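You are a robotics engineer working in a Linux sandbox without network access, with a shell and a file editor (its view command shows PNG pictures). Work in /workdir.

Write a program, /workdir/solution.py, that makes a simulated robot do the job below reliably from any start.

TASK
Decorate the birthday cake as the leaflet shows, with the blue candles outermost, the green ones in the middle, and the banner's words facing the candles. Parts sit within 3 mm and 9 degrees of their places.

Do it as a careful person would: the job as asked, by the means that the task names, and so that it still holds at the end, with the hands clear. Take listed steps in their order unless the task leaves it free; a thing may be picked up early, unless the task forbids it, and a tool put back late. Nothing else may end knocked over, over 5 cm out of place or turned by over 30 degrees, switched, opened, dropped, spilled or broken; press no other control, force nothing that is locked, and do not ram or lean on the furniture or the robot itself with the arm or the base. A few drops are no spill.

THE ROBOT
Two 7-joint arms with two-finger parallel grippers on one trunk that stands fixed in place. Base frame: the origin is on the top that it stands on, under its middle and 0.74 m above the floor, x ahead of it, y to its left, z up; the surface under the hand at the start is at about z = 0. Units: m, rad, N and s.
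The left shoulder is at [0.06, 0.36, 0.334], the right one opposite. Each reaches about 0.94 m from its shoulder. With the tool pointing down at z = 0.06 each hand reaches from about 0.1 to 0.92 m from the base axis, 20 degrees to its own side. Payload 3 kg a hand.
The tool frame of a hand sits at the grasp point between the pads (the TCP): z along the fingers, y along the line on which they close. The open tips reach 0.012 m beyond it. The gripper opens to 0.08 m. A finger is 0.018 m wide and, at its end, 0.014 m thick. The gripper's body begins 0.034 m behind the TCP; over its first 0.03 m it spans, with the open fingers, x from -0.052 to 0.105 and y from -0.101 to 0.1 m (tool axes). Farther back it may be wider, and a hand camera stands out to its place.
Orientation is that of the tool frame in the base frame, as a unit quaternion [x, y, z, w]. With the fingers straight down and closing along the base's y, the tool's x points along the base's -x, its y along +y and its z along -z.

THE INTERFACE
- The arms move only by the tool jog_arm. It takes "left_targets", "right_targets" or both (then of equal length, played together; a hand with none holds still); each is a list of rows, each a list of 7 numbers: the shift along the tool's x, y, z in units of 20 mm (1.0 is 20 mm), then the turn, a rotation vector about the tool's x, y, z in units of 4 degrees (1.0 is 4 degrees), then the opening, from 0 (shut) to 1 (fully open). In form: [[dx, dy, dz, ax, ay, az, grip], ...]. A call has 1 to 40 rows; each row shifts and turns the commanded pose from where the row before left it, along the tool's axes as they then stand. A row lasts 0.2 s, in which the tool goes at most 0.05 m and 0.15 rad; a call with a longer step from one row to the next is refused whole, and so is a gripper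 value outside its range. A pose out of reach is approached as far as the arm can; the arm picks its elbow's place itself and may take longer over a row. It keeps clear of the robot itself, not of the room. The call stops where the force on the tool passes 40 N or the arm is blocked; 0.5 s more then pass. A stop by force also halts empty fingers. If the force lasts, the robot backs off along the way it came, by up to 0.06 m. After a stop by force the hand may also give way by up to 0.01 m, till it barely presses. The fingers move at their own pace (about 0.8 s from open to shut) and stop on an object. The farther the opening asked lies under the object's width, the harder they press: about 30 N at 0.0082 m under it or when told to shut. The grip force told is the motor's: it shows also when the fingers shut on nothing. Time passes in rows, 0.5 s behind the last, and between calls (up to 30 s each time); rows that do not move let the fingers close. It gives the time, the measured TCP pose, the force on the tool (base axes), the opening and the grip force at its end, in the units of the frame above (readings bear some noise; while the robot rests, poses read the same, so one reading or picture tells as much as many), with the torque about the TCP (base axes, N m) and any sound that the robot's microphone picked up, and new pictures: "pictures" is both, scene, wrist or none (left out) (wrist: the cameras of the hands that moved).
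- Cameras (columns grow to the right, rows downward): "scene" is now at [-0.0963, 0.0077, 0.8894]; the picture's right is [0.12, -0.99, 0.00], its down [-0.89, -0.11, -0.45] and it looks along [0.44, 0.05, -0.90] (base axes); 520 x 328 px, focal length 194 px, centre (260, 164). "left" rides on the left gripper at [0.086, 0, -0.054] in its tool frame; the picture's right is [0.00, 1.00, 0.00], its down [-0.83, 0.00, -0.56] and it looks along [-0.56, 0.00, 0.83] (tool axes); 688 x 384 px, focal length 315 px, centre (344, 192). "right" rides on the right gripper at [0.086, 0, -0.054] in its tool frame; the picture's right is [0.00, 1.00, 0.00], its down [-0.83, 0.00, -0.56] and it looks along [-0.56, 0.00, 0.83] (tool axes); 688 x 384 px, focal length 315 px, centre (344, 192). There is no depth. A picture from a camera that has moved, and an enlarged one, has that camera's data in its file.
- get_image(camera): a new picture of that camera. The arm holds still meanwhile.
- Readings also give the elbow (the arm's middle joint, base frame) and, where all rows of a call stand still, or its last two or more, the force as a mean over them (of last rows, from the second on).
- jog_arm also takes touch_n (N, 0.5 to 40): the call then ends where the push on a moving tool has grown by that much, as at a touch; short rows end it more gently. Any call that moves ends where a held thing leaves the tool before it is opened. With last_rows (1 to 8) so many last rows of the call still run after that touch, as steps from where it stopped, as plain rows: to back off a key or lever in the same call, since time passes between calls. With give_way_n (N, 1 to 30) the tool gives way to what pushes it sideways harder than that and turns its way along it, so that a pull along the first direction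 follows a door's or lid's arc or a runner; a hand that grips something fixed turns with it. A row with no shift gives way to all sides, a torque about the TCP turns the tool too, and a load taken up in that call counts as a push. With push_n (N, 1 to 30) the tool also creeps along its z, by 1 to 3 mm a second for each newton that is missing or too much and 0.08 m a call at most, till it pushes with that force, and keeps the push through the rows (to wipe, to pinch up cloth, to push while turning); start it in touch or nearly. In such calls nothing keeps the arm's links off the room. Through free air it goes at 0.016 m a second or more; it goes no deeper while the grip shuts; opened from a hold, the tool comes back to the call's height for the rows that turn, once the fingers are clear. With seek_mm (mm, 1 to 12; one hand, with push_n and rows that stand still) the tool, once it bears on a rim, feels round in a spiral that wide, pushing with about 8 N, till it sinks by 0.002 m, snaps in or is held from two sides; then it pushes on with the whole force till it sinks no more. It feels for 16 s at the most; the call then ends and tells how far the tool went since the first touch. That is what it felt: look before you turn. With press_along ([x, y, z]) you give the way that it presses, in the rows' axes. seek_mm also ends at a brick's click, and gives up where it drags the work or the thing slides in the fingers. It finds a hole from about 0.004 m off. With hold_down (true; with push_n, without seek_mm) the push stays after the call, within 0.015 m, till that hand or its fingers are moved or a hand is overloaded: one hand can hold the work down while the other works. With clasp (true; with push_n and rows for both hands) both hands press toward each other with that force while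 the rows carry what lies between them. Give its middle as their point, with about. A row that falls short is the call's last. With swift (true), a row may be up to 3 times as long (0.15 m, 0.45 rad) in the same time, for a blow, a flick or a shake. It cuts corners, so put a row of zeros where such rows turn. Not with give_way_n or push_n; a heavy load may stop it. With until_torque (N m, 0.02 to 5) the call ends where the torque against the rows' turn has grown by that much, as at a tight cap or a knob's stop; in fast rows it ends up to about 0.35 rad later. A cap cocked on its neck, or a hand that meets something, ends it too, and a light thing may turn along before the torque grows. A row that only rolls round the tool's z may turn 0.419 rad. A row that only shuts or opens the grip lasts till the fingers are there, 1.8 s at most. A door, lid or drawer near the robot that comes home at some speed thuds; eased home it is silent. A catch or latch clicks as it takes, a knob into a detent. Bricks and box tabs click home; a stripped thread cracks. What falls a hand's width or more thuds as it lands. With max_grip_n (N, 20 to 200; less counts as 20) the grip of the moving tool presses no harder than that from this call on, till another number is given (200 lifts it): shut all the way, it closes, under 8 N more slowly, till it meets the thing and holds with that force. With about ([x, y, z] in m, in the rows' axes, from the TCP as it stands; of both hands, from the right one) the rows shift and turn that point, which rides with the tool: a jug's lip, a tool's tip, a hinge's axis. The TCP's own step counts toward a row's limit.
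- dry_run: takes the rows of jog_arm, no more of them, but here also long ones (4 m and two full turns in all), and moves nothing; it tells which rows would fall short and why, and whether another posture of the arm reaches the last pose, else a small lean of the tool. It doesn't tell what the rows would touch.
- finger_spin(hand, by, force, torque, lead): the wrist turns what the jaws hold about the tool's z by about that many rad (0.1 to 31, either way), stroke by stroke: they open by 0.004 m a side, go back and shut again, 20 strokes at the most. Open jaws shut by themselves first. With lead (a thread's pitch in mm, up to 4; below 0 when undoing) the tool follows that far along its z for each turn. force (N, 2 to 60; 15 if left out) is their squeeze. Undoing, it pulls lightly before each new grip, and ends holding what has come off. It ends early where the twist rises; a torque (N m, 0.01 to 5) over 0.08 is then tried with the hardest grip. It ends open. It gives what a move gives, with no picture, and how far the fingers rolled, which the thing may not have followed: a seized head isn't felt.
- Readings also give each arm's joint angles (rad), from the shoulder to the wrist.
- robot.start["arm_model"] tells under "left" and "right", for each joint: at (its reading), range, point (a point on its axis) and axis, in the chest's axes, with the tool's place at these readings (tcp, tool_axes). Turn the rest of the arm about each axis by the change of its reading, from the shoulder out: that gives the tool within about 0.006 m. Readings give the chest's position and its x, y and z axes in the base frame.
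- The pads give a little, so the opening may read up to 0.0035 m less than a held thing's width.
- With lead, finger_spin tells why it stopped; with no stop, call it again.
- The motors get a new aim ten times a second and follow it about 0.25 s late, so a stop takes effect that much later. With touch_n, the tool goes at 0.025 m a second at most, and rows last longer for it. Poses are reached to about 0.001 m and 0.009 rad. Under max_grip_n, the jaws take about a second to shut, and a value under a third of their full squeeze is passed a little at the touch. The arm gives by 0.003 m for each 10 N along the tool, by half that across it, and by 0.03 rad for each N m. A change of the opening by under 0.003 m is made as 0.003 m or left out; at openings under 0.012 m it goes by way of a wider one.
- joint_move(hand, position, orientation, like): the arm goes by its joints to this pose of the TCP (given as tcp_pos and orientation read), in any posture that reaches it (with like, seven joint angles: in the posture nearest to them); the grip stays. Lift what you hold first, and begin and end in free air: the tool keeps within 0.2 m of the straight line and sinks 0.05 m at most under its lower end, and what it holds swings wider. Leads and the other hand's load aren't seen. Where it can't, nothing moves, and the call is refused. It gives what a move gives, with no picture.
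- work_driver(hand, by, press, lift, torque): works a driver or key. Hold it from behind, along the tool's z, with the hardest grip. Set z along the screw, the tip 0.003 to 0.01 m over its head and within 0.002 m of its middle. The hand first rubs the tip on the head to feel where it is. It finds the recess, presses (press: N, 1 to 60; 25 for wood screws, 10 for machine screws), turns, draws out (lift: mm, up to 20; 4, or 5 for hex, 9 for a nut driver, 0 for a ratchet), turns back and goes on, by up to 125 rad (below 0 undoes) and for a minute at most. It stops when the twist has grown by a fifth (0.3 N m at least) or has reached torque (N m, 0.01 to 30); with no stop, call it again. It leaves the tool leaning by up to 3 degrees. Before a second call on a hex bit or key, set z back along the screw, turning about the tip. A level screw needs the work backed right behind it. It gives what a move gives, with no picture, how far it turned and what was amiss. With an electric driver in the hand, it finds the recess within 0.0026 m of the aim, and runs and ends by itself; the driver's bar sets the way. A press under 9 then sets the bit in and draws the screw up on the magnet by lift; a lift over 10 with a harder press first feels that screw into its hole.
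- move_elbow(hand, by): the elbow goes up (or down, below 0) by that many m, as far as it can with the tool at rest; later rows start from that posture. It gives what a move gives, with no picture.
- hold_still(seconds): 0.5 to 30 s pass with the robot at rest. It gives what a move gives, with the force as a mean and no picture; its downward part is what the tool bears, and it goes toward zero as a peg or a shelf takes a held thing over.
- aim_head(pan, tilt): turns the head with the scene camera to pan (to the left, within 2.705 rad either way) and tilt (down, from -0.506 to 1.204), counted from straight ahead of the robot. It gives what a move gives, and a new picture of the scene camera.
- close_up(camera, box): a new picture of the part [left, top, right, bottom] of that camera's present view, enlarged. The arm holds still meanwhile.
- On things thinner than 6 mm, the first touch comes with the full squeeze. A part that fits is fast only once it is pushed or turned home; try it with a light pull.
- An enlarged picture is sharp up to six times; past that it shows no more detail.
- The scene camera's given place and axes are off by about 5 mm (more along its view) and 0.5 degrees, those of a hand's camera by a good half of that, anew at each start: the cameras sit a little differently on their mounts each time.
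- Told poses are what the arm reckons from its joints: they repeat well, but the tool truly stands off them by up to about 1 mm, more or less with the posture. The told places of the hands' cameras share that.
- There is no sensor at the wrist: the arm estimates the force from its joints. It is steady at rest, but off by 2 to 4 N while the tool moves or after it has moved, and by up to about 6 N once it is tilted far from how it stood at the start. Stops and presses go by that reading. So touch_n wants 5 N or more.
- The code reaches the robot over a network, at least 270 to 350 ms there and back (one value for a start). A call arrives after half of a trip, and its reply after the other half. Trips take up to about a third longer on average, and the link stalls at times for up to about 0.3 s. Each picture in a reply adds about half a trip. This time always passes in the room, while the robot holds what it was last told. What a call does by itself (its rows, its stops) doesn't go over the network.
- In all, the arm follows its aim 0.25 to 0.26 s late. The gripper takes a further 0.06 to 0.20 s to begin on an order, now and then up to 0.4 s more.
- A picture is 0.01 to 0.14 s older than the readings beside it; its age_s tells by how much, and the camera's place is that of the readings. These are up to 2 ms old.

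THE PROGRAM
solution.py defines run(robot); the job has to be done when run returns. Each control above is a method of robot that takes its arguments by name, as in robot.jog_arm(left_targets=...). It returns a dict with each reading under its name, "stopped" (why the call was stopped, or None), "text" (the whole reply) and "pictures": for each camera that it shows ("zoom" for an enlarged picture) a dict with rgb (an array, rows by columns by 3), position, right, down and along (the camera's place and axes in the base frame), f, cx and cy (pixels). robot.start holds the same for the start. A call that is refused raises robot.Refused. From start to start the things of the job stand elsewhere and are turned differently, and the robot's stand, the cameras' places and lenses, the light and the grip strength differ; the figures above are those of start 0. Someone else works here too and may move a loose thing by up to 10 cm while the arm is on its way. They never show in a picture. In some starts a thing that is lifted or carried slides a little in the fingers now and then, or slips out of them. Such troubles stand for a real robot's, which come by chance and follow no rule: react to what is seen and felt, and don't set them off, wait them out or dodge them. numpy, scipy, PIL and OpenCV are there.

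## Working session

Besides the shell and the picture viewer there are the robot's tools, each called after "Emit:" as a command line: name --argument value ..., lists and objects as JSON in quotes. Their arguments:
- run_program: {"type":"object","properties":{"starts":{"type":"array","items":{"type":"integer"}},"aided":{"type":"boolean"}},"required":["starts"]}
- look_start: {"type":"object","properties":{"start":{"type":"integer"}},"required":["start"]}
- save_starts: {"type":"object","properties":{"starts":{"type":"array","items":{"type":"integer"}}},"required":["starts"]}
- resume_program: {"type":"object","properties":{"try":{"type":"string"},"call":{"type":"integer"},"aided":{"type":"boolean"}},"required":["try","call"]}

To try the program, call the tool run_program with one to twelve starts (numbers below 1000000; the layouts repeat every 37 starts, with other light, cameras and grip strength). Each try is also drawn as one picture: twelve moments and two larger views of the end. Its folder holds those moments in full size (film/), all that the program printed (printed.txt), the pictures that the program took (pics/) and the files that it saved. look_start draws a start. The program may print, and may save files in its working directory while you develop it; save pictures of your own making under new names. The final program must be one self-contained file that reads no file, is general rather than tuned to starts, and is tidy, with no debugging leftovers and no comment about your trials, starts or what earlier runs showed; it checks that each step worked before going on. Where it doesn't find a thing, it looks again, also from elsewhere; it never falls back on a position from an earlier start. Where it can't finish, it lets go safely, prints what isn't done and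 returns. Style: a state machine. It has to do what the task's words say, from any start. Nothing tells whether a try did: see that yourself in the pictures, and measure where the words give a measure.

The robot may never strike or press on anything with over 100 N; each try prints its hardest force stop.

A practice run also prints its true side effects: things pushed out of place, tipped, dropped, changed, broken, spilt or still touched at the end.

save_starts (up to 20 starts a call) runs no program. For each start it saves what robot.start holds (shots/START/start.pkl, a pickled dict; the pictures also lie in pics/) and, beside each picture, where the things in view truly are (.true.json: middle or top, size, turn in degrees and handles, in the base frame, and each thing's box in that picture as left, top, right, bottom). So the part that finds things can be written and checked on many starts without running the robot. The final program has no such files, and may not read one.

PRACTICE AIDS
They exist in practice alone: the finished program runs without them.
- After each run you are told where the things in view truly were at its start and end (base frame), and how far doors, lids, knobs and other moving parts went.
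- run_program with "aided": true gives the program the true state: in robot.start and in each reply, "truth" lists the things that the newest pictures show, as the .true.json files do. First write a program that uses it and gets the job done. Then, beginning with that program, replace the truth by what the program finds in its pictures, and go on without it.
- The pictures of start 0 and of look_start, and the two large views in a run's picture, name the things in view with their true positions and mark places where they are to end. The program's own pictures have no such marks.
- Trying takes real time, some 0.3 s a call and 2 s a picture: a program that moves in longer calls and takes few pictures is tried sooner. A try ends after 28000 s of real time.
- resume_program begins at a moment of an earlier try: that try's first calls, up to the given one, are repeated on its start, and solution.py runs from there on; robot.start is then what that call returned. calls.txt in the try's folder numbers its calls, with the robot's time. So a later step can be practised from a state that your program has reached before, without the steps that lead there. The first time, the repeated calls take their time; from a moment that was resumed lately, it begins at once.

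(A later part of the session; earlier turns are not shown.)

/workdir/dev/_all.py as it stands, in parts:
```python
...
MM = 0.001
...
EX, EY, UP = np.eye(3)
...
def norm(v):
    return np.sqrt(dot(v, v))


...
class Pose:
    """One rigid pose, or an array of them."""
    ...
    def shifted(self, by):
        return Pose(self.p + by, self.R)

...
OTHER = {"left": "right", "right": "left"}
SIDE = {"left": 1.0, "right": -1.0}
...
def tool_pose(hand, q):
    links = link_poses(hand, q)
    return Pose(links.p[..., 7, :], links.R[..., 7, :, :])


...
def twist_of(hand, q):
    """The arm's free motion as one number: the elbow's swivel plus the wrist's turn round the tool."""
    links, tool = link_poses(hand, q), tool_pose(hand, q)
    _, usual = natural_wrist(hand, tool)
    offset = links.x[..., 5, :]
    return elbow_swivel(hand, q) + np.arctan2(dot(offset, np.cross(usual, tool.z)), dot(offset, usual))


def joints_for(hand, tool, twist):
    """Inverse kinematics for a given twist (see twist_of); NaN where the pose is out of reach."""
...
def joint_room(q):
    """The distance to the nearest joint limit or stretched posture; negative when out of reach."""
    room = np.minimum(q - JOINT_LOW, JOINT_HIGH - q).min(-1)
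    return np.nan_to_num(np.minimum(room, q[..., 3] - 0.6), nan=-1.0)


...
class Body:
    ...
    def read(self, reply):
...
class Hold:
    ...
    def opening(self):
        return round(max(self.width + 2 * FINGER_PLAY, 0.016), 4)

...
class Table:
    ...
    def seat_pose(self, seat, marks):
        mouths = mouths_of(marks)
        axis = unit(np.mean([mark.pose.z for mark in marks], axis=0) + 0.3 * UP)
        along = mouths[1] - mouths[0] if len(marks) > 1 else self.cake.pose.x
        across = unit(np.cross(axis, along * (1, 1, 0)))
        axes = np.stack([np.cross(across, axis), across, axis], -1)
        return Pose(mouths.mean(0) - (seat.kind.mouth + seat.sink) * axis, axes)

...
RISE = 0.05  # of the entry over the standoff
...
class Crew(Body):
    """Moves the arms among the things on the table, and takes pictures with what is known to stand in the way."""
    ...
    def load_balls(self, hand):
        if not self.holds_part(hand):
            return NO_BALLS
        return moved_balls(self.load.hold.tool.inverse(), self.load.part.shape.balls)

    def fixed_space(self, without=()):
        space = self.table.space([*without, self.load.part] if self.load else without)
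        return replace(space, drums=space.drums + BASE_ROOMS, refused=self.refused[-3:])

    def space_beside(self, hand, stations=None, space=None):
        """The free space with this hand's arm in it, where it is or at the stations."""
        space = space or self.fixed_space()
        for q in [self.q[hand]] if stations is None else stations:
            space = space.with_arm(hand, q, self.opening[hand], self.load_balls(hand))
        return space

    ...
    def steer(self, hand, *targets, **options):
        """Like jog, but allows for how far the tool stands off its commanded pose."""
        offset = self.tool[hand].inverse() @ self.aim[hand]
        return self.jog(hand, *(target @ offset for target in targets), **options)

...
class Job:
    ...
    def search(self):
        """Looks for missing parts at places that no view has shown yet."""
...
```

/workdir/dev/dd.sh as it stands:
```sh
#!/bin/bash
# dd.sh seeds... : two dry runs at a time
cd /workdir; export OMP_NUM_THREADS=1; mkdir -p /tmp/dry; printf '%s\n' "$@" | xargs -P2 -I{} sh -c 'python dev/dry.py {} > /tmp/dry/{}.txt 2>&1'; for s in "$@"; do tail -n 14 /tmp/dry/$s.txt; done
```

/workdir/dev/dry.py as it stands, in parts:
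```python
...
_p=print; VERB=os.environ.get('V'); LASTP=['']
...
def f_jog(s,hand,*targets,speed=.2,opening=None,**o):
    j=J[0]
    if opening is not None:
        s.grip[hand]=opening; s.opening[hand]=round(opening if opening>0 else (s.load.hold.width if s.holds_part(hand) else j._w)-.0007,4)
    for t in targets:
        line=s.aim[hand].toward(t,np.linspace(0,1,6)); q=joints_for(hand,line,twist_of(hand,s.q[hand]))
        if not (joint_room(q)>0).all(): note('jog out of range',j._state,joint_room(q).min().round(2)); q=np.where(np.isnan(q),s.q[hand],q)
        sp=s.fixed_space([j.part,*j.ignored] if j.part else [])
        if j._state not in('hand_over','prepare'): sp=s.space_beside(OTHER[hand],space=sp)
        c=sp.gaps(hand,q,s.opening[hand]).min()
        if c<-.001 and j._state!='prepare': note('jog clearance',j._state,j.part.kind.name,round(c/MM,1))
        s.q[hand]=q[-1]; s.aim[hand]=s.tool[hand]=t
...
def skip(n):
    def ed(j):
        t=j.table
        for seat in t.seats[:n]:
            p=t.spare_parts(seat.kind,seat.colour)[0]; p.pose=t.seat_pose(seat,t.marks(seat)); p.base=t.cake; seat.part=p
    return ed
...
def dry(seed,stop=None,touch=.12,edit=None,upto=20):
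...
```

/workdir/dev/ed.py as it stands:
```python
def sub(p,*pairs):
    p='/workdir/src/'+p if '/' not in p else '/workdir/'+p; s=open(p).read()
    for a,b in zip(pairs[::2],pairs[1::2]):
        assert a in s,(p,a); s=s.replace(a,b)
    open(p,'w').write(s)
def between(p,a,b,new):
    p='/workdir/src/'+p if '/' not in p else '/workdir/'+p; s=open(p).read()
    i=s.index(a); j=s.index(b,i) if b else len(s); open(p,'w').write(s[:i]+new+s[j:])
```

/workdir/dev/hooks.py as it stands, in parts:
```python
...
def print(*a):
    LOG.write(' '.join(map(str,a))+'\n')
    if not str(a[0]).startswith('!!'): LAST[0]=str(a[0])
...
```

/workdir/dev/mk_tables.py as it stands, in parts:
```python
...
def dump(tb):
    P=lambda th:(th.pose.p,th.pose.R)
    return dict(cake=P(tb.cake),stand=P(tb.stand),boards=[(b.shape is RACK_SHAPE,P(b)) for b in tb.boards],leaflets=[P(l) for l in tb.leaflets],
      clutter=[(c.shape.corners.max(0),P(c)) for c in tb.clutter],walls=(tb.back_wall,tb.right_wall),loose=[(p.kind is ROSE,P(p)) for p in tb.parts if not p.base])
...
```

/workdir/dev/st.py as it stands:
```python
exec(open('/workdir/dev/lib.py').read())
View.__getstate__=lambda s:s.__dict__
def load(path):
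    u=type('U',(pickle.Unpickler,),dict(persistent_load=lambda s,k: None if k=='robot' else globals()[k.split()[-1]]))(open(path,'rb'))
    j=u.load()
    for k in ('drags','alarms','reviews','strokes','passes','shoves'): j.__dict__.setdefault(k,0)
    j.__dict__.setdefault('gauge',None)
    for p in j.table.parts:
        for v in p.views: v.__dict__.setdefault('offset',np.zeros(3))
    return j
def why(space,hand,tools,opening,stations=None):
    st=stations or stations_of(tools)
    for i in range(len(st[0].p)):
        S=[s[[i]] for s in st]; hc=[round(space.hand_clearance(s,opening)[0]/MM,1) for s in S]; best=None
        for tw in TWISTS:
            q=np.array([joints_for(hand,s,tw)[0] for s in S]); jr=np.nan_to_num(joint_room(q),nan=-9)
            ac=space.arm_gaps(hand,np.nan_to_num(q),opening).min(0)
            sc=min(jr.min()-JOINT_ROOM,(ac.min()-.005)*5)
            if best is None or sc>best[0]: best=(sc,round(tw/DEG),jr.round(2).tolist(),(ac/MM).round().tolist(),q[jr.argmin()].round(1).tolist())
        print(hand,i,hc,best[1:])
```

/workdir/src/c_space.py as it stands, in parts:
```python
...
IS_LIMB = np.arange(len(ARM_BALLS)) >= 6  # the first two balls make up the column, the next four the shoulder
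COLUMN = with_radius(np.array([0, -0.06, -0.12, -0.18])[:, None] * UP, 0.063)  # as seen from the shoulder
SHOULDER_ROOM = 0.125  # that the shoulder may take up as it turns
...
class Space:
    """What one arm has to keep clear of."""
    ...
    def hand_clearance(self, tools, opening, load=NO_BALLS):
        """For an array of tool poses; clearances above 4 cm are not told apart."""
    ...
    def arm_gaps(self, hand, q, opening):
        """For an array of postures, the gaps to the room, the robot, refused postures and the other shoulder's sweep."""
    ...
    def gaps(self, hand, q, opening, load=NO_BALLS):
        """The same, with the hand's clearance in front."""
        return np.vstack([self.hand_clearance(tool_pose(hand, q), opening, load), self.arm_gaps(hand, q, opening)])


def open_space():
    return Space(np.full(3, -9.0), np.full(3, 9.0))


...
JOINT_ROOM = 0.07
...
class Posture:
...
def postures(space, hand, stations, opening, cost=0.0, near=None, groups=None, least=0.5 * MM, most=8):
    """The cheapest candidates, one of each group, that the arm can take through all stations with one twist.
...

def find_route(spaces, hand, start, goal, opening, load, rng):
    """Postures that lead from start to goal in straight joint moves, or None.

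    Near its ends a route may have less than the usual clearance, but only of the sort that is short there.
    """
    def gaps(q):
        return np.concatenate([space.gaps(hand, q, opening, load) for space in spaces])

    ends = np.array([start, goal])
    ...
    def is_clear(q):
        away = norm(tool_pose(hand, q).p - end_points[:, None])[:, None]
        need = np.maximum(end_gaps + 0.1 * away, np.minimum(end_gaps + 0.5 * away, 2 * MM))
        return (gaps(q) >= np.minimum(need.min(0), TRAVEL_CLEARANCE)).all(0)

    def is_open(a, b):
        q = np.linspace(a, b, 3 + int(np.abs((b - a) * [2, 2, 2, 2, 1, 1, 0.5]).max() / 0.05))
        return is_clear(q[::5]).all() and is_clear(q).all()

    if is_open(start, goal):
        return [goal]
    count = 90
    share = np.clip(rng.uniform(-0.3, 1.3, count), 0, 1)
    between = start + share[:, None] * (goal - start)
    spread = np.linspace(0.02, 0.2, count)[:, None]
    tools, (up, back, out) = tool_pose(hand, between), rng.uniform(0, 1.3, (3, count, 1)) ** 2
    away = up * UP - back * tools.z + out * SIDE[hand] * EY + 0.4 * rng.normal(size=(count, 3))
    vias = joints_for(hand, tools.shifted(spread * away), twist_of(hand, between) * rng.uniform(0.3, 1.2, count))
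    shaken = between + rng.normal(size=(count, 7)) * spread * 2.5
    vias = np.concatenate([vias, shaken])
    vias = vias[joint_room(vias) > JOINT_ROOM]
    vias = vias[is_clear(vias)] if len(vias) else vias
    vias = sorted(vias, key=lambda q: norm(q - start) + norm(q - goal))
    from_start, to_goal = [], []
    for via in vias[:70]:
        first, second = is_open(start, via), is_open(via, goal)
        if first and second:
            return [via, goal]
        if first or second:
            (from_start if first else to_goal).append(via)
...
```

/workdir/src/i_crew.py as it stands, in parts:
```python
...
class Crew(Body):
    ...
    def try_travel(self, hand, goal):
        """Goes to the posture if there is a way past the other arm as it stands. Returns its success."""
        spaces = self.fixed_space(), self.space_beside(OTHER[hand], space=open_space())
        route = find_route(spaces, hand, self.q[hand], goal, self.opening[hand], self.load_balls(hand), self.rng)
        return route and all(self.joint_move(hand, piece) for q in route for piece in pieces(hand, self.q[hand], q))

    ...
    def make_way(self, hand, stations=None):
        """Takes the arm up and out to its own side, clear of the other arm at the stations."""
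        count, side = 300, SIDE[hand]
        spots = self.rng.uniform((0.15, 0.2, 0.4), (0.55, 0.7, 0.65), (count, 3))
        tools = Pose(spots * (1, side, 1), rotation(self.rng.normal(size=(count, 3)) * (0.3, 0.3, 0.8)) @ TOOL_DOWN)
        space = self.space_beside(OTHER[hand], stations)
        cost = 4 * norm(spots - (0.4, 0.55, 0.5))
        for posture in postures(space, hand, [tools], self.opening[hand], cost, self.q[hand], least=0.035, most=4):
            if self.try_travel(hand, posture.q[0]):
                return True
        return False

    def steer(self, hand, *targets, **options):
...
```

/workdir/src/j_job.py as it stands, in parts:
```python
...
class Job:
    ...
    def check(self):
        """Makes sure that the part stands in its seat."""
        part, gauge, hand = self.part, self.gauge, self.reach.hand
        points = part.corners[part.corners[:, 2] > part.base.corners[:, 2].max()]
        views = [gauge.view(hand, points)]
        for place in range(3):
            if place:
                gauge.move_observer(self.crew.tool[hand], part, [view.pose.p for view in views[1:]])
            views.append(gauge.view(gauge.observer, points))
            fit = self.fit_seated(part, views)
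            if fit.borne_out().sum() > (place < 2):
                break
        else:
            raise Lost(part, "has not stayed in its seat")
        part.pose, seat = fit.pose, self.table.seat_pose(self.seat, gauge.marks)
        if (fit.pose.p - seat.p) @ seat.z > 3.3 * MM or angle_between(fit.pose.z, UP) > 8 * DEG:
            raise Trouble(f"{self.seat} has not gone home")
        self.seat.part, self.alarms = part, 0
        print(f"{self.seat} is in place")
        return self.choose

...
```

```bash
cd /workdir; (V=1 timeout 560 dev/dd.sh 018_start41@0375:0:2 018_start49@0382:0:2 >/dev/null; cat /tmp/dry/018_start41@0375:0:2.txt /tmp/dry/018_start49@0382:0:2.txt | cut -c1-170)
```

```text
choose the yellow star at (60, 48) mm 
plan the white candle holder at (-68.6, -18.4) mm 
approach the white candle holder at (-68.6, -18.4) mm ('right', 4, 114, np.float64(11.0))
carry the white candle holder at (-68.6, -18.4) mm 
hand_over the white candle holder at (-68.6, -18.4) mm 
carry the white candle holder at (-68.6, -18.4) mm 
hand_over the white candle holder at (-68.6, -18.4) mm 
carry the white candle holder at (-68.6, -18.4) mm 
hand_over the white candle holder at (-68.6, -18.4) mm 
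carry the white candle holder at (-68.6, -18.4) mm 
align the white candle holder at (-68.6, -18.4) mm ('left', 14, 2, np.float64(6.0))
!! the left arm finds no way
recover the white candle holder at (-68.6, -18.4) mm 
carry the white candle holder at (-68.6, -18.4) mm 
align the white candle holder at (-68.6, -18.4) mm ('left', 14, 2, np.float64(6.5))
    jog clearance align candle holder -35.4
    jog clearance align candle holder -33.3
insert the white candle holder at (-68.6, -18.4) mm 
    jog clearance insert candle holder -29.4
    jog clearance insert candle holder -25.9
    jog clearance insert candle holder -34.1
check the white candle holder at (-68.6, -18.4) mm 
choose the white candle holder at (-68.6, -18.4) mm 
plan the white candle holder at (-50.2, -50.2) mm 
approach the white candle holder at (-50.2, -50.2) mm ('right', 4, 90, np.float64(9.2))
!! the right arm finds no way
recover the white candle holder at (-50.2, -50.2) mm 
choose the white candle holder at (-50.2, -50.2) mm 
plan the white candle holder at (-50.2, -50.2) mm 
approach the white candle holder at (-50.2, -50.2) mm ('right', 4, 158, np.float64(8.4))
carry the white candle holder at (-50.2, -50.2) mm 
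hand_over the white candle holder at (-50.2, -50.2) mm 
carry the white candle holder at (-50.2, -50.2) mm 
align the white candle holder at (-50.2, -50.2) mm ('left', 14, 11, np.float64(5.1))
    jog clearance align candle holder -25.8
    jog clearance align candle holder -4.6
insert the white candle holder at (-50.2, -50.2) mm 
    jog clearance insert candle holder -1.9
    jog clearance insert candle holder -6.4
check the white candle holder at (-50.2, -50.2) mm 
seed 018_start41@0375 lay -1 yaw 0 done 10 cpu 161 passes 4 moves 39 {'choose': 44, 'approach': 66, 'align': 30}
    T 1 candle h(-68.6, -18.4):align:the left arm finds no way
    T 1 candle h(-50.2, -50.2):approach:the right arm finds no way
    N 4 jog clearance align candle holder  -35.4
    N 5 jog clearance insert candle holder  -29.4
choose the yellow star at (60, 48) mm 
plan the white candle holder at (-68.6, -18.4) mm 
approach the white candle holder at (-68.6, -18.4) mm ('right', 4, 135, np.float64(7.8))
carry the white candle holder at (-68.6, -18.4) mm 
hand_over the white candle holder at (-68.6, -18.4) mm 
carry the white candle holder at (-68.6, -18.4) mm 
align the white candle holder at (-68.6, -18.4) mm ('left', 14, 16, np.float64(7.3))
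!! the left arm finds no way
recover the white candle holder at (-68.6, -18.4) mm 
carry the white candle holder at (-68.6, -18.4) mm 
align the white candle holder at (-68.6, -18.4) mm ('left', 14, 16, np.float64(7.8))
!! the left arm finds no way
recover the white candle holder at (-68.6, -18.4) mm 
carry the white candle holder at (-68.6, -18.4) mm 
align the white candle holder at (-68.6, -18.4) mm ('left', 14, 16, np.float64(7.7))
!! the left arm finds no way
recover the white candle holder at (-68.6, -18.4) mm 
survey the white candle holder at (-68.6, -18.4) mm 
carry the white candle holder at (-68.6, -18.4) mm 
align the white candle holder at (-68.6, -18.4) mm ('left', 14, 16, np.float64(7.8))
!! the left arm finds no way
recover the white candle holder at (-68.6, -18.4) mm 
put_down the white candle holder at (-68.6, -18.4) mm 
    dragged candle holder 0
choose the white candle holder at (-68.6, -18.4) mm 
plan the white candle holder at (-68.6, -18.4) mm 
approach the white candle holder at (-68.6, -18.4) mm ('left', 14, 11, np.float64(4.7))
carry the white candle holder at (-68.6, -18.4) mm 
hand_over the white candle holder at (-68.6, -18.4) mm 
carry the white candle holder at (-68.6, -18.4) mm 
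hand_over the white candle holder at (-68.6, -18.4) mm 
carry the white candle holder at (-68.6, -18.4) mm 
hand_over the white candle holder at (-68.6, -18.4) mm 
carry the white candle holder at (-68.6, -18.4) mm 
hand_over the white candle holder at (-68.6, -18.4) mm 
carry the white candle holder at (-68.6, -18.4) mm 
align the white candle holder at (-68.6, -18.4) mm ('left', 14, 12, np.float64(6.5))
    jog clearance align candle holder -35.7
    jog clearance align candle holder -40.1
insert the white candle holder at (-68.6, -18.4) mm 
    jog clearance insert candle holder -42.0
    jog clearance insert candle holder -44.0
    jog clearance insert candle holder -45.0
check the white candle holder at (-68.6, -18.4) mm 
choose the white candle holder at (-68.6, -18.4) mm 
plan the white candle holder at (-50.2, -50.2) mm 
approach the white candle holder at (-50.2, -50.2) mm ('right', 4, 135, np.float64(6.9))
!! the right arm finds no way
recover the white candle holder at (-50.2, -50.2) mm 
choose the white candle holder at (-50.2, -50.2) mm 
plan the white candle holder at (-50.2, -50.2) mm 
approach the white candle holder at (-50.2, -50.2) mm ('right', 4, 135, np.float64(7.3))
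!! the right arm finds no way
recover the white candle holder at (-50.2, -50.2) mm 
choose the white candle holder at (-50.2, -50.2) mm 
plan the white candle holder at (-50.2, -50.2) mm 
approach the white candle holder at (-50.2, -50.2) mm ('left', 14, 90, np.float64(11.1))
!! the left arm finds no way
recover the white candle holder at (-50.2, -50.2) mm 
survey the white candle holder at (-50.2, -50.2) mm 
choose the white candle holder at (-50.2, -50.2) mm 
plan the white candle holder at (-50.2, -50.2) mm 
approach the white candle holder at (-50.2, -50.2) mm ('left', 14, 45, np.float64(10.2))
carry the white candle holder at (-50.2, -50.2) mm 
align the white candle holder at (-50.2, -50.2) mm ('left', 14, 43, np.float64(4.2))
insert the white candle holder at (-50.2, -50.2) mm 
check the white candle holder at (-50.2, -50.2) mm 
seed 018_start49@0382 lay -1 yaw 6 done 10 cpu 216 passes 5 moves 39 {'choose': 22, 'approach': 136, 'carry': 8, 'align': 36}
    T 4 candle h(-68.6, -18.4):align:the left arm finds no way
    T 2 candle h(-50.2, -50.2):approach:the right arm finds no way
    T 1 candle h(-50.2, -50.2):approach:the left arm finds no way
    N 1 dragged candle holder  0
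    N 2 jog clearance align candle holder  -35.7
    N 3 jog clearance insert candle holder  -42.0
```

```bash
cd /workdir; cat > dev/t_u3.py <<'E'
exec(open('/workdir/dev/dry.py').read().split("if __name__")[0])
np.set_printoptions(suppress=True,linewidth=170,precision=2)
_tt=Crew.try_travel; N=[0]
def tt(s,hand,goal):
    t0=time.time(); q0=dict(s.q); r=_tt(s,hand,goal)
    if not r:
        spaces=s.fixed_space(), s.space_beside(OTHER[hand], space=open_space())
        g=np.concatenate([sp.gaps(hand,np.array([q0[hand],goal]),s.opening[hand],s.load_balls(hand)) for sp in spaces]).T.clip(-1,.099)/MM
        _p('     route FAIL',N[0],sys._getframe(1).f_code.co_name,hand,round(time.time()-t0,1),tool_pose(hand,q0[hand]).p,tool_pose(hand,goal).p,g[0].round().astype(int),g[1].round().astype(int),(goal-q0[hand]))
        pickle.dump(dict(spaces=[(x.low,x.high,x.drums,[(b[0].p,b[0].R,b[1],b[2]) for b in x.boxes],x.balls) for x in spaces],hand=hand,start=q0[hand],goal=goal,opening=s.opening[hand],load=s.load_balls(hand)),open(f'/tmp/routes/{sys.argv[1][:16]}_{N[0]}.pkl','wb')); N[0]+=1
    return r
Crew.try_travel=tt
_mw=Crew.make_way
def mw(s,hand,stations=None):
    r=_mw(s,hand,stations); _p('     make_way',hand,r); return r
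Crew.make_way=mw
os.makedirs('/tmp/routes',exist_ok=True)
for a in sys.argv[1:]:
    a,lo,hi=a.split(':'); dry(a if '@' in a else int(a),edit=skip(int(lo)),upto=int(hi))
E
sed -i 's/c=sp.gaps(hand,q,s.opening\[hand\]).min()/c=sp.gaps(hand,q,s.opening[hand])[:4].min()/' dev/dry.py
export OMP_NUM_THREADS=1; (V=1 timeout 500 python dev/t_u3.py 018_start49@0382:0:2 > /tmp/a49.txt &  V=1 timeout 500 python dev/t_u3.py 018_start41@0375:0:2 > /tmp/a41.txt; wait); grep -h "FAIL\|make_way\|!!" /tmp/a49.txt /tmp/a41.txt | cut -c1-200
```

```text
     make_way left True
     make_way right False
     make_way right False
     make_way right False
     make_way left True
!! the left arm finds no way
     make_way right False
     make_way right False
     make_way right False
     make_way left True
!! the left arm finds no way
     make_way right False
     make_way right False
     make_way right False
     make_way left True
!! the left arm finds no way
     make_way right False
     make_way right False
     make_way right False
     make_way left True
!! the left arm finds no way
     make_way right True
     route FAIL 0 make_way left 4.0 [ 0.18 -0.24  0.16] [0.41 0.55 0.54] [ 17  40  17  99 -45  26  18  17  99 -45] [40 99 94 99 99 40 99 94 99 99] [-1.2  -0.94 -0.69  0.07  0.45  0.73  0.9 ]
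     route FAIL 1 make_way left 3.6 [ 0.18 -0.24  0.16] [0.43 0.53 0.48] [ 17  40  17  99 -45  26  18  17  99 -45] [40 99 59 99 99 40 99 59 99 99] [-0.73 -0.9  -0.78  0.23 -0.2   0.79 -0.76]
     route FAIL 2 make_way left 3.6 [ 0.18 -0.24  0.16] [0.39 0.58 0.53] [ 17  40  17  99 -45  26  18  17  99 -45] [40 99 82 99 99 40 99 82 99 99] [-1.12 -0.87 -0.77 -0.01  0.28  0.91  0.61]
     route FAIL 3 make_way left 4.0 [ 0.18 -0.24  0.16] [0.43 0.54 0.54] [ 17  40  17  99 -45  26  18  17  99 -45] [40 99 57 99 99 40 99 57 99 99] [-0.93 -0.95 -0.7   0.1   0.01  0.72 -0.05]
     make_way left False
     route FAIL 4 make_way left 4.1 [ 0.18 -0.24  0.16] [0.41 0.57 0.52] [ 17  40  17  99 -45  26  18  17  99 -45] [40 99 71 99 99 40 99 71 99 99] [-1.26 -1.1  -0.61  0.32  0.25  0.43 -0.66]
     route FAIL 5 make_way left 4.0 [ 0.18 -0.24  0.16] [0.43 0.55 0.5 ] [ 17  40  17  99 -45  26  18  17  99 -45] [40 99 62 99 99 40 99 62 99 99] [-1.34 -0.61 -0.43 -0.15  0.22  1.09  0.44]
     route FAIL 6 make_way left 4.2 [ 0.18 -0.24  0.16] [0.42 0.51 0.51] [ 17  40  17  99 -45  26  18  17  99 -45] [40 92 99 99 99 40 99 99 99 99] [-1.32 -1.19 -0.37  0.47  0.12  0.32  1.24]
     route FAIL 7 make_way left 4.3 [ 0.18 -0.24  0.16] [0.41 0.57 0.46] [ 17  40  17  99 -45  26  18  17  99 -45] [40 99 99 99 99 40 99 99 99 99] [-1.22 -1.01 -0.69  0.36  0.34  0.44  1.01]
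     make_way left False
     route FAIL 8 make_way left 4.3 [ 0.18 -0.24  0.16] [0.41 0.56 0.48] [ 17  40  17  99 -45  26  18  17  99 -45] [40 99 40 99 99 40 99 40 99 99] [-0.46 -0.69 -1.38 -0.13  0.34  1.15  0.14]
     route FAIL 9 make_way left 3.6 [ 0.18 -0.24  0.16] [0.4  0.58 0.49] [ 17  40  17  99 -45  26  18  17  99 -45] [40 99 42 99 99 40 99 42 99 99] [-0.8  -0.71 -1.18 -0.1   0.48  1.04 -0.55]
     route FAIL 10 make_way left 4.3 [ 0.18 -0.24  0.16] [0.39 0.57 0.48] [ 17  40  17  99 -45  26  18  17  99 -45] [40 99 72 99 99 40 99 72 99 99] [-1.43 -1.1  -0.63  0.4   0.57  0.42 -0.28]
     route FAIL 11 make_way left 4.2 [ 0.18 -0.24  0.16] [0.42 0.57 0.53] [ 17  40  17  99 -45  26  18  17  99 -45] [40 99 65 99 99 40 99 65 99 99] [-1.23 -0.98 -0.67  0.17  0.4   0.55 -0.12]
     make_way left False
     make_way right True
!! the right arm finds no way
     route FAIL 12 make_way left 3.6 [ 0.18 -0.24  0.16] [0.38 0.54 0.49] [ 17  40  17  99 -45  25  19  17  99 -45] [40 99 46 99 99 40 99 46 99 99] [-1.1  -0.8  -0.91  0.04  0.63  1.04  0.17]
     route FAIL 13 make_way left 4.2 [ 0.18 -0.24  0.16] [0.41 0.56 0.48] [ 17  40  17  99 -45  25  19  17  99 -45] [40 99 46 99 99 40 99 46 99 99] [-0.66 -0.76 -1.05  0.01  0.08  1.02 -0.19]
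     route FAIL 14 make_way left 4.5 [ 0.18 -0.24  0.16] [0.37 0.54 0.5 ] [ 17  40  17  99 -45  25  19  17  99 -45] [40 99 70 99 99 40 99 70 99 99] [-1.22 -0.95 -0.7   0.17  0.46  0.85  0.4 ]
     route FAIL 15 make_way left 4.6 [ 0.18 -0.24  0.16] [0.43 0.53 0.5 ] [ 17  40  17  99 -45  25  19  17  99 -45] [40 99 41 99 99 40 99 41 99 99] [-0.54 -0.72 -1.17 -0.12  0.27  1.09 -0.11]
     make_way left False
     route FAIL 16 make_way left 4.5 [ 0.18 -0.24  0.16] [0.41 0.58 0.48] [ 17  40  17  99 -45  25  19  17  99 -45] [40 99 53 99 99 40 99 53 99 99] [-0.91 -0.86 -0.82  0.14 -0.04  0.81 -0.08]
     route FAIL 17 make_way left 4.6 [ 0.18 -0.24  0.16] [0.41 0.56 0.53] [ 17  40  17  99 -45  25  19  17  99 -45] [40 99 99 99 99 40 99 99 99 99] [-1.19 -1.12 -0.6   0.31  0.14  0.43  1.13]
     route FAIL 18 make_way left 4.4 [ 0.18 -0.24  0.16] [0.41 0.53 0.45] [ 17  40  17  99 -45  25  19  17  99 -45] [40 99 92 99 99 40 99 92 99 99] [-1.09 -1.09 -0.63  0.46  0.09  0.46  0.52]
     route FAIL 19 make_way left 5.1 [ 0.18 -0.24  0.16] [0.36 0.52 0.51] [ 17  40  17  99 -45  25  19  17  99 -45] [40 68 99 99 99 40 99 99 99 99] [-1.51 -1.23 -0.38  0.44  0.35  0.53  1.42]
     make_way left False
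     route FAIL 20 make_way left 4.3 [ 0.18 -0.24  0.16] [0.42 0.5  0.49] [ 17  40  17  99 -45  25  19  17  99 -45] [40 99 58 99 99 40 99 58 99 99] [-0.95 -0.97 -0.69  0.21  0.2   0.71  0.01]
     route FAIL 21 make_way left 3.3 [ 0.18 -0.24  0.16] [0.39 0.5  0.51] [ 17  40  17  99 -45  25  19  17  99 -45] [40 99 62 99 99 40 99 62 99 99] [-1.03 -1.13 -0.59  0.32  0.11  0.66 -0.67]
     route FAIL 22 make_way left 2.7 [ 0.18 -0.24  0.16] [0.39 0.5  0.51] [ 17  40  17  99 -45  25  19  17  99 -45] [40 99 90 99 99 40 99 90 99 99] [-1.23 -1.17 -0.58  0.36  0.43  0.57  0.57]
     route FAIL 23 make_way left 2.7 [ 0.18 -0.24  0.16] [0.41 0.49 0.5 ] [ 17  40  17  99 -45  25  19  17  99 -45] [40 99 74 99 99 40 99 74 99 99] [-1.13 -0.96 -0.71  0.2   0.6   0.77  0.42]
     make_way left False
     make_way right True
!! the right arm finds no way
     route FAIL 24 travel left 3.7 [ 0.18 -0.24  0.16] [0.13 0.11 0.11] [ 17  40  17  99 -45  22  15  17  99 -45] [40 78 38 99 99 40 99 38 99 99] [ 1.32 -1.05 -1.76  1.02 -0.12 -0.09 -1.54]
     make_way right True
     route FAIL 25 travel left 3.6 [ 0.18 -0.24  0.16] [0.13 0.11 0.11] [ 17  40  17  99 -45  28  16  17  99 -45] [40 78 38 99 99 40 99 38 99 99] [ 1.32 -1.05 -1.76  1.02 -0.12 -0.09 -1.54]
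     make_way right True
     route FAIL 26 travel left 3.6 [ 0.18 -0.24  0.16] [0.13 0.11 0.11] [ 17  40  17  99 -45  25  18  17  99 -45] [40 78 38 99 99 40 99 38 99 99] [ 1.32 -1.05 -1.76  1.02 -0.12 -0.09 -1.54]
     make_way right True
     route FAIL 27 make_way left 2.8 [ 0.18 -0.24  0.16] [0.39 0.55 0.5 ] [ 17  40  17  99 -45  27  17  17  99 -45] [40 99 96 99 99 40 99 96 99 99] [-1.3  -1.11 -0.61  0.35  0.4   0.5   0.83]
     route FAIL 28 make_way left 2.8 [ 0.18 -0.24  0.16] [0.4  0.55 0.5 ] [ 17  40  17  99 -45  27  17  17  99 -45] [40 99 70 99 99 40 99 70 99 99] [-1.41 -1.12 -0.62  0.38  0.67  0.45 -0.18]
     route FAIL 29 make_way left 2.7 [ 0.18 -0.24  0.16] [0.41 0.57 0.48] [ 17  40  17  99 -45  27  17  17  99 -45] [40 99 49 99 99 40 99 49 99 99] [-0.96 -0.76 -1.01  0.    0.5   0.89 -0.49]
     route FAIL 30 make_way left 2.8 [ 0.18 -0.24  0.16] [0.41 0.57 0.49] [ 17  40  17  99 -45  27  17  17  99 -45] [40 99 99 99 99 40 99 99 99 99] [-1.36 -1.19 -0.58  0.5   0.36  0.19  0.84]
     make_way left False
     route FAIL 31 travel left 3.5 [ 0.18 -0.24  0.16] [0.13 0.11 0.11] [ 17  40  17  99 -45  27  17  17  99 -45] [40 78 38 99 99 40 99 38 99 99] [ 1.32 -1.05 -1.76  1.02 -0.12 -0.09 -1.54]
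!! the left arm finds no way
     route FAIL 32 travel left 2.3 [ 0.18 -0.24  0.16] [ 0.48 -0.18  0.11] [ 17  40  17  99 -45  27  17  17  99 -45] [40 99 99 99 99 40 99 99 99 99] [-0.26  0.23 -0.36 -0.29  0.96  0.01  1.8 ]
     make_way right True
     route FAIL 0 travel right 4.6 [ 0.32 -0.22  0.27] [0.3  0.21 0.12] [31 99 99 99 99 40 99 99 99 99] [40 99 99 99 70 40 31 99 99 70] [ 0.47  1.42  0.16 -0.91 -1.02 -0.38  0.41]
     make_way left True
     make_way right True
     make_way left True
     make_way right True
     route FAIL 1 travel left 4.3 [ 0.41 -0.06  0.2 ] [ 0.19 -0.28  0.19] [40 99 99 99 99 40 99 99 99 99] [  8  99  11  99 -35  11  47  11  99 -35] [ 0.83  0.4   0.05 -0.58 -2.05  0.21 -3.28]
     make_way right True
     route FAIL 2 travel left 4.0 [ 0.41 -0.06  0.2 ] [ 0.19 -0.28  0.19] [40 99 99 99 99 40 99 99 99 99] [  8  99  11  99 -35  11  48  11  99 -35] [ 0.83  0.4   0.05 -0.58 -2.05  0.21 -3.28]
     make_way right True
     make_way left True
     route FAIL 3 travel left 4.7 [0.39 0.54 0.53] [ 0.19 -0.28  0.19] [40 99 51 99 99 40 99 51 99 99] [  8  99  11  99 -35  11  47  11  99 -35] [ 1.18  1.16  1.   -0.2  -0.95 -0.78 -2.18]
!! the left arm finds no way
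     make_way right True
     route FAIL 4 travel left 5.1 [0.39 0.54 0.53] [ 0.19 -0.28  0.19] [40 99 51 99 99 40 99 51 99 99] [  8  99  11  99 -35  11  47  11  99 -35] [ 1.18  1.16  1.   -0.2  -0.95 -0.78 -2.18]
     make_way right True
     route FAIL 5 make_way left 5.0 [ 0.19 -0.28  0.16] [0.41 0.57 0.51] [  3  79  11  99 -34   9  12  11  99 -34] [40 57 99 99 99 40 99 99 99 99] [-1.12 -1.55 -0.94  0.69  0.72 -0.02  0.27]
     route FAIL 6 make_way left 4.4 [ 0.19 -0.28  0.16] [0.45 0.6  0.49] [  3  79  11  99 -34   9  12  11  99 -34] [40 99 85 99 99 40 99 85 99 99] [-1.13 -1.16 -0.94  0.32  0.75  0.36  1.6 ]
     route FAIL 7 make_way left 3.0 [ 0.19 -0.28  0.16] [0.4  0.58 0.53] [  3  79  11  99 -34   9  12  11  99 -34] [40 99 59 99 99 40 99 59 99 99] [-1.32 -1.21 -0.94  0.24  1.04  0.67  2.3 ]
     route FAIL 8 make_way left 2.7 [ 0.19 -0.28  0.16] [0.33 0.5  0.46] [  3  79  11  99 -34   9  12  11  99 -34] [40 95 86 99 99 40 99 86 99 99] [-0.91 -1.42 -0.92  0.57  0.49  0.7   1.32]
     make_way left False
     route FAIL 9 make_way left 3.0 [ 0.19 -0.28  0.16] [0.42 0.54 0.5 ] [  3  79  11  99 -34   9  12  11  99 -34] [40 98 72 99 99 40 99 72 99 99] [-1.01 -1.38 -0.93  0.48  0.64  0.34  2.15]
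     route FAIL 10 make_way left 3.6 [ 0.19 -0.28  0.16] [0.44 0.57 0.47] [  3  79  11  99 -34   9  12  11  99 -34] [40 80 90 99 99 40 99 90 99 99] [-1.03 -1.46 -0.93  0.74  0.51 -0.17  1.88]
     route FAIL 11 make_way left 3.4 [ 0.19 -0.28  0.16] [0.44 0.56 0.54] [  3  79  11  99 -34   9  12  11  99 -34] [40 99 40 99 99 40 99 40 99 99] [-0.76 -0.9  -1.05 -0.12  0.39  1.05  2.16]
     route FAIL 12 make_way left 4.0 [ 0.19 -0.28  0.16] [0.32 0.5  0.49] [  3  79  11  99 -34   9  12  11  99 -34] [40 83 86 99 99 40 99 86 99 99] [-1.01 -1.45 -0.93  0.49  0.62  0.77  1.28]
     make_way left False
     route FAIL 13 make_way left 4.2 [ 0.19 -0.28  0.16] [0.41 0.59 0.53] [  3  79  11  99 -34   9  12  11  99 -34] [40 99 79 99 99 40 99 79 99 99] [-1.07 -1.22 -0.94  0.25  0.54  0.57  1.57]
     route FAIL 14 make_way left 3.0 [ 0.19 -0.28  0.16] [0.4  0.6  0.43] [  3  79  11  99 -34   9  12  11  99 -34] [40 99 92 99 99 40 99 92 99 99] [-1.23 -1.2  -0.95  0.47  0.83  0.4   1.48]
     route FAIL 15 make_way left 2.6 [ 0.19 -0.28  0.16] [0.47 0.59 0.49] [  3  79  11  99 -34   9  12  11  99 -34] [40 99 76 99 99 40 99 76 99 99] [-1.03 -1.05 -0.94  0.2   0.61  0.47  1.68]
     route FAIL 16 make_way left 3.3 [ 0.19 -0.28  0.16] [0.43 0.49 0.55] [  3  79  11  99 -34   9  12  11  99 -34] [40 99 64 99 99 40 99 64 99 99] [-1.04 -1.34 -0.94  0.33  1.    0.54  1.88]
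     make_way left False
     make_way right True
!! the right arm finds no way
     route FAIL 17 make_way left 4.8 [ 0.19 -0.28  0.16] [0.36 0.55 0.46] [  3  79  11  99 -34   9  42  11  99 -34] [40 77 97 99 99 40 99 97 99 99] [-0.91 -1.68 -1.09  0.84  0.46  0.07  1.52]
     route FAIL 18 make_way left 4.4 [ 0.19 -0.28  0.16] [0.41 0.62 0.47] [  3  79  11  99 -34   9  42  11  99 -34] [40 99 99 99 99 40 99 99 99 99] [-0.94 -1.22 -1.38  0.45  1.17  0.37  0.62]
     route FAIL 19 make_way left 4.6 [ 0.19 -0.28  0.16] [0.36 0.59 0.52] [  3  79  11  99 -34   9  42  11  99 -34] [40 44 82 99 99 40 99 82 99 99] [-1.14 -1.6  -0.93  0.69  0.49  0.09  2.23]
     route FAIL 20 make_way left 4.7 [ 0.19 -0.28  0.16] [0.4  0.54 0.54] [  3  79  11  99 -34   9  42  11  99 -34] [40 46 94 99 99 40 99 94 99 99] [-1.01 -1.69 -0.93  0.78  0.51 -0.15  2.88]
     make_way left False
     route FAIL 21 make_way left 4.4 [ 0.19 -0.28  0.16] [0.39 0.52 0.51] [  3  79  11  99 -34   9  42  11  99 -34] [40 99 81 99 99 40 99 81 99 99] [-0.82 -1.19 -1.45  0.36  1.35  0.86  1.44]
     route FAIL 22 make_way left 2.8 [ 0.19 -0.28  0.16] [0.39 0.56 0.49] [  3  79  11  99 -34   9  42  11  99 -34] [40 99 44 99 99 40 99 44 99 99] [-1.   -1.03 -0.93  0.16  0.5   0.94  2.5 ]
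     route FAIL 23 make_way left 2.7 [ 0.19 -0.28  0.16] [0.39 0.62 0.56] [  3  79  11  99 -34   9  42  11  99 -34] [40 99 85 99 99 40 99 85 99 99] [-1.15 -1.05 -0.95 -0.02  0.56  0.87  1.19]
     make_way left True
     make_way right True
```

```bash
cd /workdir; cat > /tmp/e3.py <<'E'
exec(open('/workdir/dev/ed.py').read())
sub('c_space.py','''        """The same, with the hand's clearance in front."""
        return np.vstack([self.hand_clearance(tool_pose(hand, q), opening, load), self.arm_gaps(hand, q, opening)])
''','''        """The hand's clearance, and those of the arm's gaps that have to be kept."""
        return np.vstack([self.hand_clearance(tool_pose(hand, q), opening, load), self.arm_gaps(hand, q, opening)[:3]])
''',"[:, None] * UP, 0.063)  # as seen","[:, None] * UP, (0.075, 0.063, 0.063, 0.063))  # as seen",
"def find_route(",'''def via_postures(hand, start, goal, rng, count=90):
    """Random postures beside a joint move: with the tool drawn up, back and outward, or just shaken."""
    between = start + np.clip(rng.uniform(-0.3, 1.3, (count, 1)), 0, 1) * (goal - start)
    spread = np.linspace(0.02, 0.2, count)[:, None]
    tools, (up, back, out) = tool_pose(hand, between), rng.uniform(0, 1.3, (3, count, 1)) ** 2
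    away = up * UP - back * tools.z + out * SIDE[hand] * EY + 0.4 * rng.normal(size=(count, 3))
    drawn = joints_for(hand, tools.shifted(spread * away), twist_of(hand, between) * rng.uniform(0.3, 1.2, count))
    vias = np.concatenate([drawn, between + rng.normal(size=(count, 7)) * spread * 2.5, [(start + goal) / 2]])
    return vias[joint_room(vias) > 0]


def find_route(''')
between('c_space.py',"    if is_open(start, goal):\n",None,'''    def grow(tree, via):
        """Adds a path to the via to a list of paths, from their root or from the nearest one's end."""
        for i in sorted({0, np.argmin([norm(path[-1] - via) for path in tree])}):
            if is_open(tree[i][-1], via):
                tree.append(tree[i] + [via])
                return tree[-1]
        return None

    def shortened(path):
        last = next((i for i in range(len(path) - 1, 1, -1) if is_open(path[0], path[i])), 1)
        return [path[last], *shortened(path[last:])] if len(path) > 1 else []

    if is_open(start, goal):
        return [goal]
    trees = [[start]], [[goal]]
    for _ in range(3):
        vias = via_postures(hand, *(tree[rng.integers(len(tree))][-1] for tree in trees), rng)
        vias = vias[is_clear(vias) & (joint_room(vias) > JOINT_ROOM)]
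        for via in sorted(vias, key=lambda q: norm(q - start) + norm(q - goal))[:50]:
            out, back = (grow(tree, via) for tree in trees)
            if out and back:
                return shortened(out + back[-2::-1])
    return None


''')
sub('c_space.py',", [(start + goal) / 2]])\n    return vias[joint_room(vias) > 0]","])\n    return vias[joint_room(vias) > JOINT_ROOM]","vias[is_clear(vias) & (joint_room(vias) > JOINT_ROOM)]","vias[is_clear(vias)] if len(vias) else vias")
sub('i_crew.py',"""        for posture in postures(space, hand, [tools], self.opening[hand], cost, self.q[hand], least=0.035, most=4):
            if self.try_travel(hand, posture.q[0]):
                return True
        return False
""","""        search = partial(postures, space, hand, [tools], self.opening[hand], cost, self.q[hand], most=3)
        return any(self.try_travel(hand, posture.q[0]) for posture in search(least=0.035) or search(least=0.015))
""")
E
python /tmp/e3.py; cat > dev/t_u4.py <<'E'
exec(open('/workdir/dev/st.py').read())
rng=np.random.default_rng(1)
for f in sorted(glob.glob('/tmp/routes/*.pkl'))[::3]:
    d=pickle.load(open(f,'rb')); S=[Space(a,b,c,[(Pose(p,R),lo,hi) for p,R,lo,hi in bx],bl) for a,b,c,bx,bl in d['spaces']]
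    t0=time.time(); r=find_route(S,d['hand'],d['start'],d['goal'],d['opening'],d['load'],rng)
    print(f[-14:-4],r and len(r),round(time.time()-t0,1),end='; ')
E
timeout 400 python dev/t_u4.py
```

```text
t41@0375_0 3 1.2; 41@0375_11 None 8.0; 41@0375_14 None 9.0; 41@0375_17 2 3.4; t41@0375_2 3 0.9; 41@0375_22 2 1.6; t41@0375_4 None 10.2; t41@0375_7 None 6.8; t49@0382_0 3 2.6; 49@0382_11 2 3.4; 49@0382_14 3 7.7; 49@0382_17 2 2.2; t49@0382_2 2 3.1; 49@0382_22 2 2.5; 49@0382_25 3 1.6; 49@0382_28 2 3.8; 49@0382_30 2 3.2; t49@0382_4 2 1.4; t49@0382_7 2 0.8; 
```

```bash
cd /workdir; cat > /tmp/e4.py <<'E'
exec(open('/workdir/dev/ed.py').read())
sub('j_job.py','''        part.pose, seat = fit.pose, self.table.seat_pose(self.seat, gauge.marks)
''','''        part.pose, seat = fit.pose, self.table.seat_pose(self.seat, gauge.marks)
        self.crew.steer(hand, self.crew.tool[hand].shifted(RISE * UP), speed=0.1)
''')
E
python /tmp/e4.py; export OMP_NUM_THREADS=1; rm /tmp/routes/*; (V=1 timeout 570 python dev/t_u3.py 018_start49@0382:0:2 > /tmp/a49.txt &  V=1 timeout 570 python dev/t_u3.py 018_start41@0375:0:2 > /tmp/a41.txt; wait); grep -h "FAIL\|make_way\|!!\|seed\|align\|jog" /tmp/a49.txt /tmp/a41.txt | cut -c1-200
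```

```text
     make_way left True
align the white candle holder at (-68.6, -18.4) mm ('left', 14, 12, np.float64(6.7))
     make_way right True
     make_way left True
align the white candle holder at (-50.2, -50.2) mm ('left', 14, 13, np.float64(2.7))
seed 018_start49@0382 lay -1 yaw 6 done 10 cpu 27 passes 2 moves 24 {}
     make_way left True
align the white candle holder at (-68.6, -18.4) mm ('left', 14, 1, np.float64(6.3))
     make_way right True
     route FAIL 0 <genexpr> left 8.5 [ 0.19 -0.28  0.21] [0.41 0.6  0.49] [27 83  9 99  4 31  9 99] [40 99 68 99 40 99 68 99] [-1.45 -1.02 -0.79  0.38  0.83  0.46  1.96]
     route FAIL 1 <genexpr> left 5.9 [ 0.19 -0.28  0.21] [0.39 0.55 0.48] [27 83  9 99  4 31  9 99] [40 99 57 99 40 99 57 99] [-1.19 -0.63 -0.79 -0.05  0.49  1.23  3.11]
     route FAIL 2 <genexpr> left 6.7 [ 0.19 -0.28  0.21] [0.48 0.57 0.47] [27 83  9 99  4 31  9 99] [40 99 97 99 40 99 97 99] [-1.14 -0.98 -0.78  0.41  0.46  0.2   1.4 ]
     make_way left False
     route FAIL 3 <genexpr> left 8.1 [ 0.19 -0.28  0.21] [0.42 0.6  0.45] [27 83  9 99  4 31  9 99] [40 94 98 99 40 99 98 99] [-1.35 -1.18 -0.8   0.67  0.77  0.01  1.59]
     route FAIL 4 <genexpr> left 8.7 [ 0.19 -0.28  0.21] [0.39 0.57 0.51] [27 83  9 99  4 31  9 99] [40 95 85 99 40 99 85 99] [-1.44 -1.17 -0.79  0.44  0.88  0.49  3.07]
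     route FAIL 5 <genexpr> left 6.5 [ 0.19 -0.28  0.21] [0.38 0.64 0.48] [27 83  9 99  4 31  9 99] [40 99 81 99 40 99 81 99] [-1.29 -0.79 -0.79  0.12  0.3   0.8   1.52]
     make_way left False
     route FAIL 6 <genexpr> left 6.5 [ 0.19 -0.28  0.21] [0.37 0.54 0.49] [27 83  9 99  4 31  9 99] [40 68 77 99 40 99 77 99] [-1.15 -1.32 -0.78  0.61  0.35  0.36  1.8 ]
     route FAIL 7 <genexpr> left 6.9 [ 0.19 -0.28  0.21] [0.46 0.57 0.51] [27 83  9 99  4 31  9 99] [40 92 99 99 40 99 99 99] [-1.25 -1.19 -0.79  0.59  0.83 -0.04  1.43]
     route FAIL 8 <genexpr> left 6.9 [ 0.19 -0.28  0.21] [0.38 0.58 0.5 ] [27 83  9 99  4 31  9 99] [40 99 63 99 40 99 63 99] [-1.29 -1.11 -0.78  0.39  0.48  0.53  2.62]
     make_way left False
     make_way right True
!! the right arm finds no way
     make_way left True
align the white candle holder at (-50.2, -50.2) mm ('left', 14, 1, np.float64(4.2))
     make_way right True
seed 018_start41@0375 lay -1 yaw 0 done 10 cpu 131 passes 4 moves 30 {'choose': 38, 'approach': 71}
```

```bash
cd /workdir; cat dev/ctx.sh; grep -B3 -h "something has been moved" runs/01[78]_*/log.txt | cut -c1-150 | head -60; grep -c "something has been moved" runs/01[0-8]_*/log.txt | grep -v ":0"; source dev/ctx.sh; ctx 39 126 4 2; ctx 42 505 4 2
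```

```text
ctx () 
{ 
    grep -n "\[$2\]" runs/018_start$1/log.txt | head -1 | cut -d: -f1 | xargs -I{} awk -v n={} -v a=$3 -v b=$4 'NR>=n-a && NR<=n+b {print substr($0,1,170)}' runs/018_start$1/log.txt;
    echo ------
}
    [683] move right [ 453.7 -592.4  117. ] dq=0.01 open=34.4 
    [684] jog right n=1 d=[0. 0. 0.] g=24.0 open=24.4 F=[0.6 1.6 1.6] 
== start_over call=685 t=1626 real=3957 cpu=644 pics=285 seat=the white candle holder at (50.2, -50.2) mm
something has been moved
--
    [693] move right [ 453.7 -592.4  117. ] dq=0.02 open=24.4 
    [694] jog right n=1 d=[0. 0. 0.] g=24.0 open=24.4 F=[2.  0.  1.5] 
== start_over call=695 t=1658 real=4022 cpu=657 pics=290 seat=the white candle holder at (50.2, -50.2) mm
something has been moved
--
    [703] move right [ 453.7 -592.4  117. ] dq=0.03 open=24.4 
    [704] jog right n=1 d=[0. 0. 0.] g=24.0 open=24.4 F=[ 1.6  1.7 -0.6] 
== start_over call=705 t=1687 real=4082 cpu=669 pics=295 seat=the white candle holder at (50.2, -50.2) mm
something has been moved
--
    [713] move right [ 453.7 -592.4  117. ] dq=0.02 open=24.4 
    [714] jog right n=1 d=[0. 0. 0.] g=24.0 open=24.4 F=[0.4 0.3 0.2] 
== start_over call=715 t=1717 real=4140 cpu=682 pics=300 seat=the white candle holder at (50.2, -50.2) mm
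something has been moved
--
    [723] move right [ 453.7 -592.4  117. ] dq=0.03 open=24.4 
    [724] jog right n=1 d=[0. 0. 0.] g=24.0 open=24.4 F=[ 0.9 -0.2  0.7] 
== start_over call=725 t=1747 real=4200 cpu=695 pics=305 seat=the white candle holder at (50.2, -50.2) mm
something has been moved
--
    [733] move right [ 453.7 -592.4  117. ] dq=0.02 open=24.4 
    [734] jog right n=1 d=[0. 0. 0.] g=24.0 open=24.4 F=[2.5 1.4 1.4] 
== start_over call=735 t=1776 real=4256 cpu=707 pics=310 seat=the white candle holder at (68.6, -18.4) mm
something has been moved
--
    [161] move right [ 454.4 -139.5  300.4] dq=0.04 open=27.3 
    [162] move right [297.4  70.9 183.4] dq=0.02 open=27.3 
== start_over call=163 t=416 real=1146 cpu=175 pics=71 seat=the red rose at (-34, 8) mm
something has been moved
--
    [182] move right [314.2  58.4 135.7] dq=0.02 open=27.1 
    [183] move right [296.5  67.8 186.2] dq=0.07 open=27.1 
== start_over call=184 t=459 real=1264 cpu=184 pics=84 seat=the red rose at (-34, 8) mm
something has been moved
--
    [123] move right [187.4  -3.3 124.7] dq=0.01 open=38.5 
    [124] jog right n=1 d=[0. 0. 0.] g=16.0 open=15.5 F=[ 1.8 -2.5 -3.6] 
== start_over call=125 t=255 real=739 cpu=92 pics=63 seat=the red rose at (34, 8) mm
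something has been moved
runs/017_start18/log.txt:6
runs/017_start3/log.txt:2
runs/017_start6/log.txt:1
    [121] jog left n=1 d=[0. 0. 0.] g=16.0 open=16.1 F=[-0.4 -1.3  1.4] 
  fit#42 measure_part rose q=0.75 sup=[0.81, 0.7] seen=[104, 115] strain=1.9 d=[ 1.5 -1.4  0.4] rot=3.7 at=[623.6 253.4  20.5] tilt=141.0
    [124] jog left n=2 d=[-24.7  12.7  42.2] g=16.0 open=16.1 F=[ 0.  -0.4  1.9] 
  fit#43 measure_part rose q=0.78 sup=[0.82, 0.85, 0.7] seen=[104, 103, 115] strain=1.6 d=[ 0.8 -0.4  0.5] rot=0.4 at=[624.6 253.   20.7] tilt=140.8
    MOVED [126] cake leaflet [620. -48. 133.] -87.0 -> [642. -36. 133.] -93.0
    [126] jog left n=11 d=[-0.  -0.4 50.1] g=16.0 open=16.1 F=[1.7 0.2 2.1] 
    [127] jog left n=1 d=[0. 0. 0.] g=0.0 open=3.0 F=[2.  0.1 1.5] 
------
== carry call=503 t=1041 real=2690 cpu=304 pics=199 seat=the white candle holder at (-68.6, -18.4) mm
  fit#162 measure_held candle holder q=0.90 sup=[0.9] seen=[76] strain=0.6 d=[0.5 0.2 0. ] rot=0.0 at=[488.6  51.6 252.2] tilt=48.2
== align call=504 t=1041 real=2693 cpu=304 pics=200 seat=the white candle holder at (-68.6, -18.4) mm
  reach right w=14 lean=24 cost=0.9 at=[ 333.1 -315.9  107.7] z=[-0.31, 0.25, -0.92]
    MOVED [505] cake leaflet [ 593. -310.  133.] -82.0 -> [ 596. -307.  133.] -82.0
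    [505] move right [ 333.1 -315.9  187.7] dq=0.05 open=13.3 
    [506] move left [ 388.2 -168.7  169.6] dq=0.01 open=16.1 
------
```

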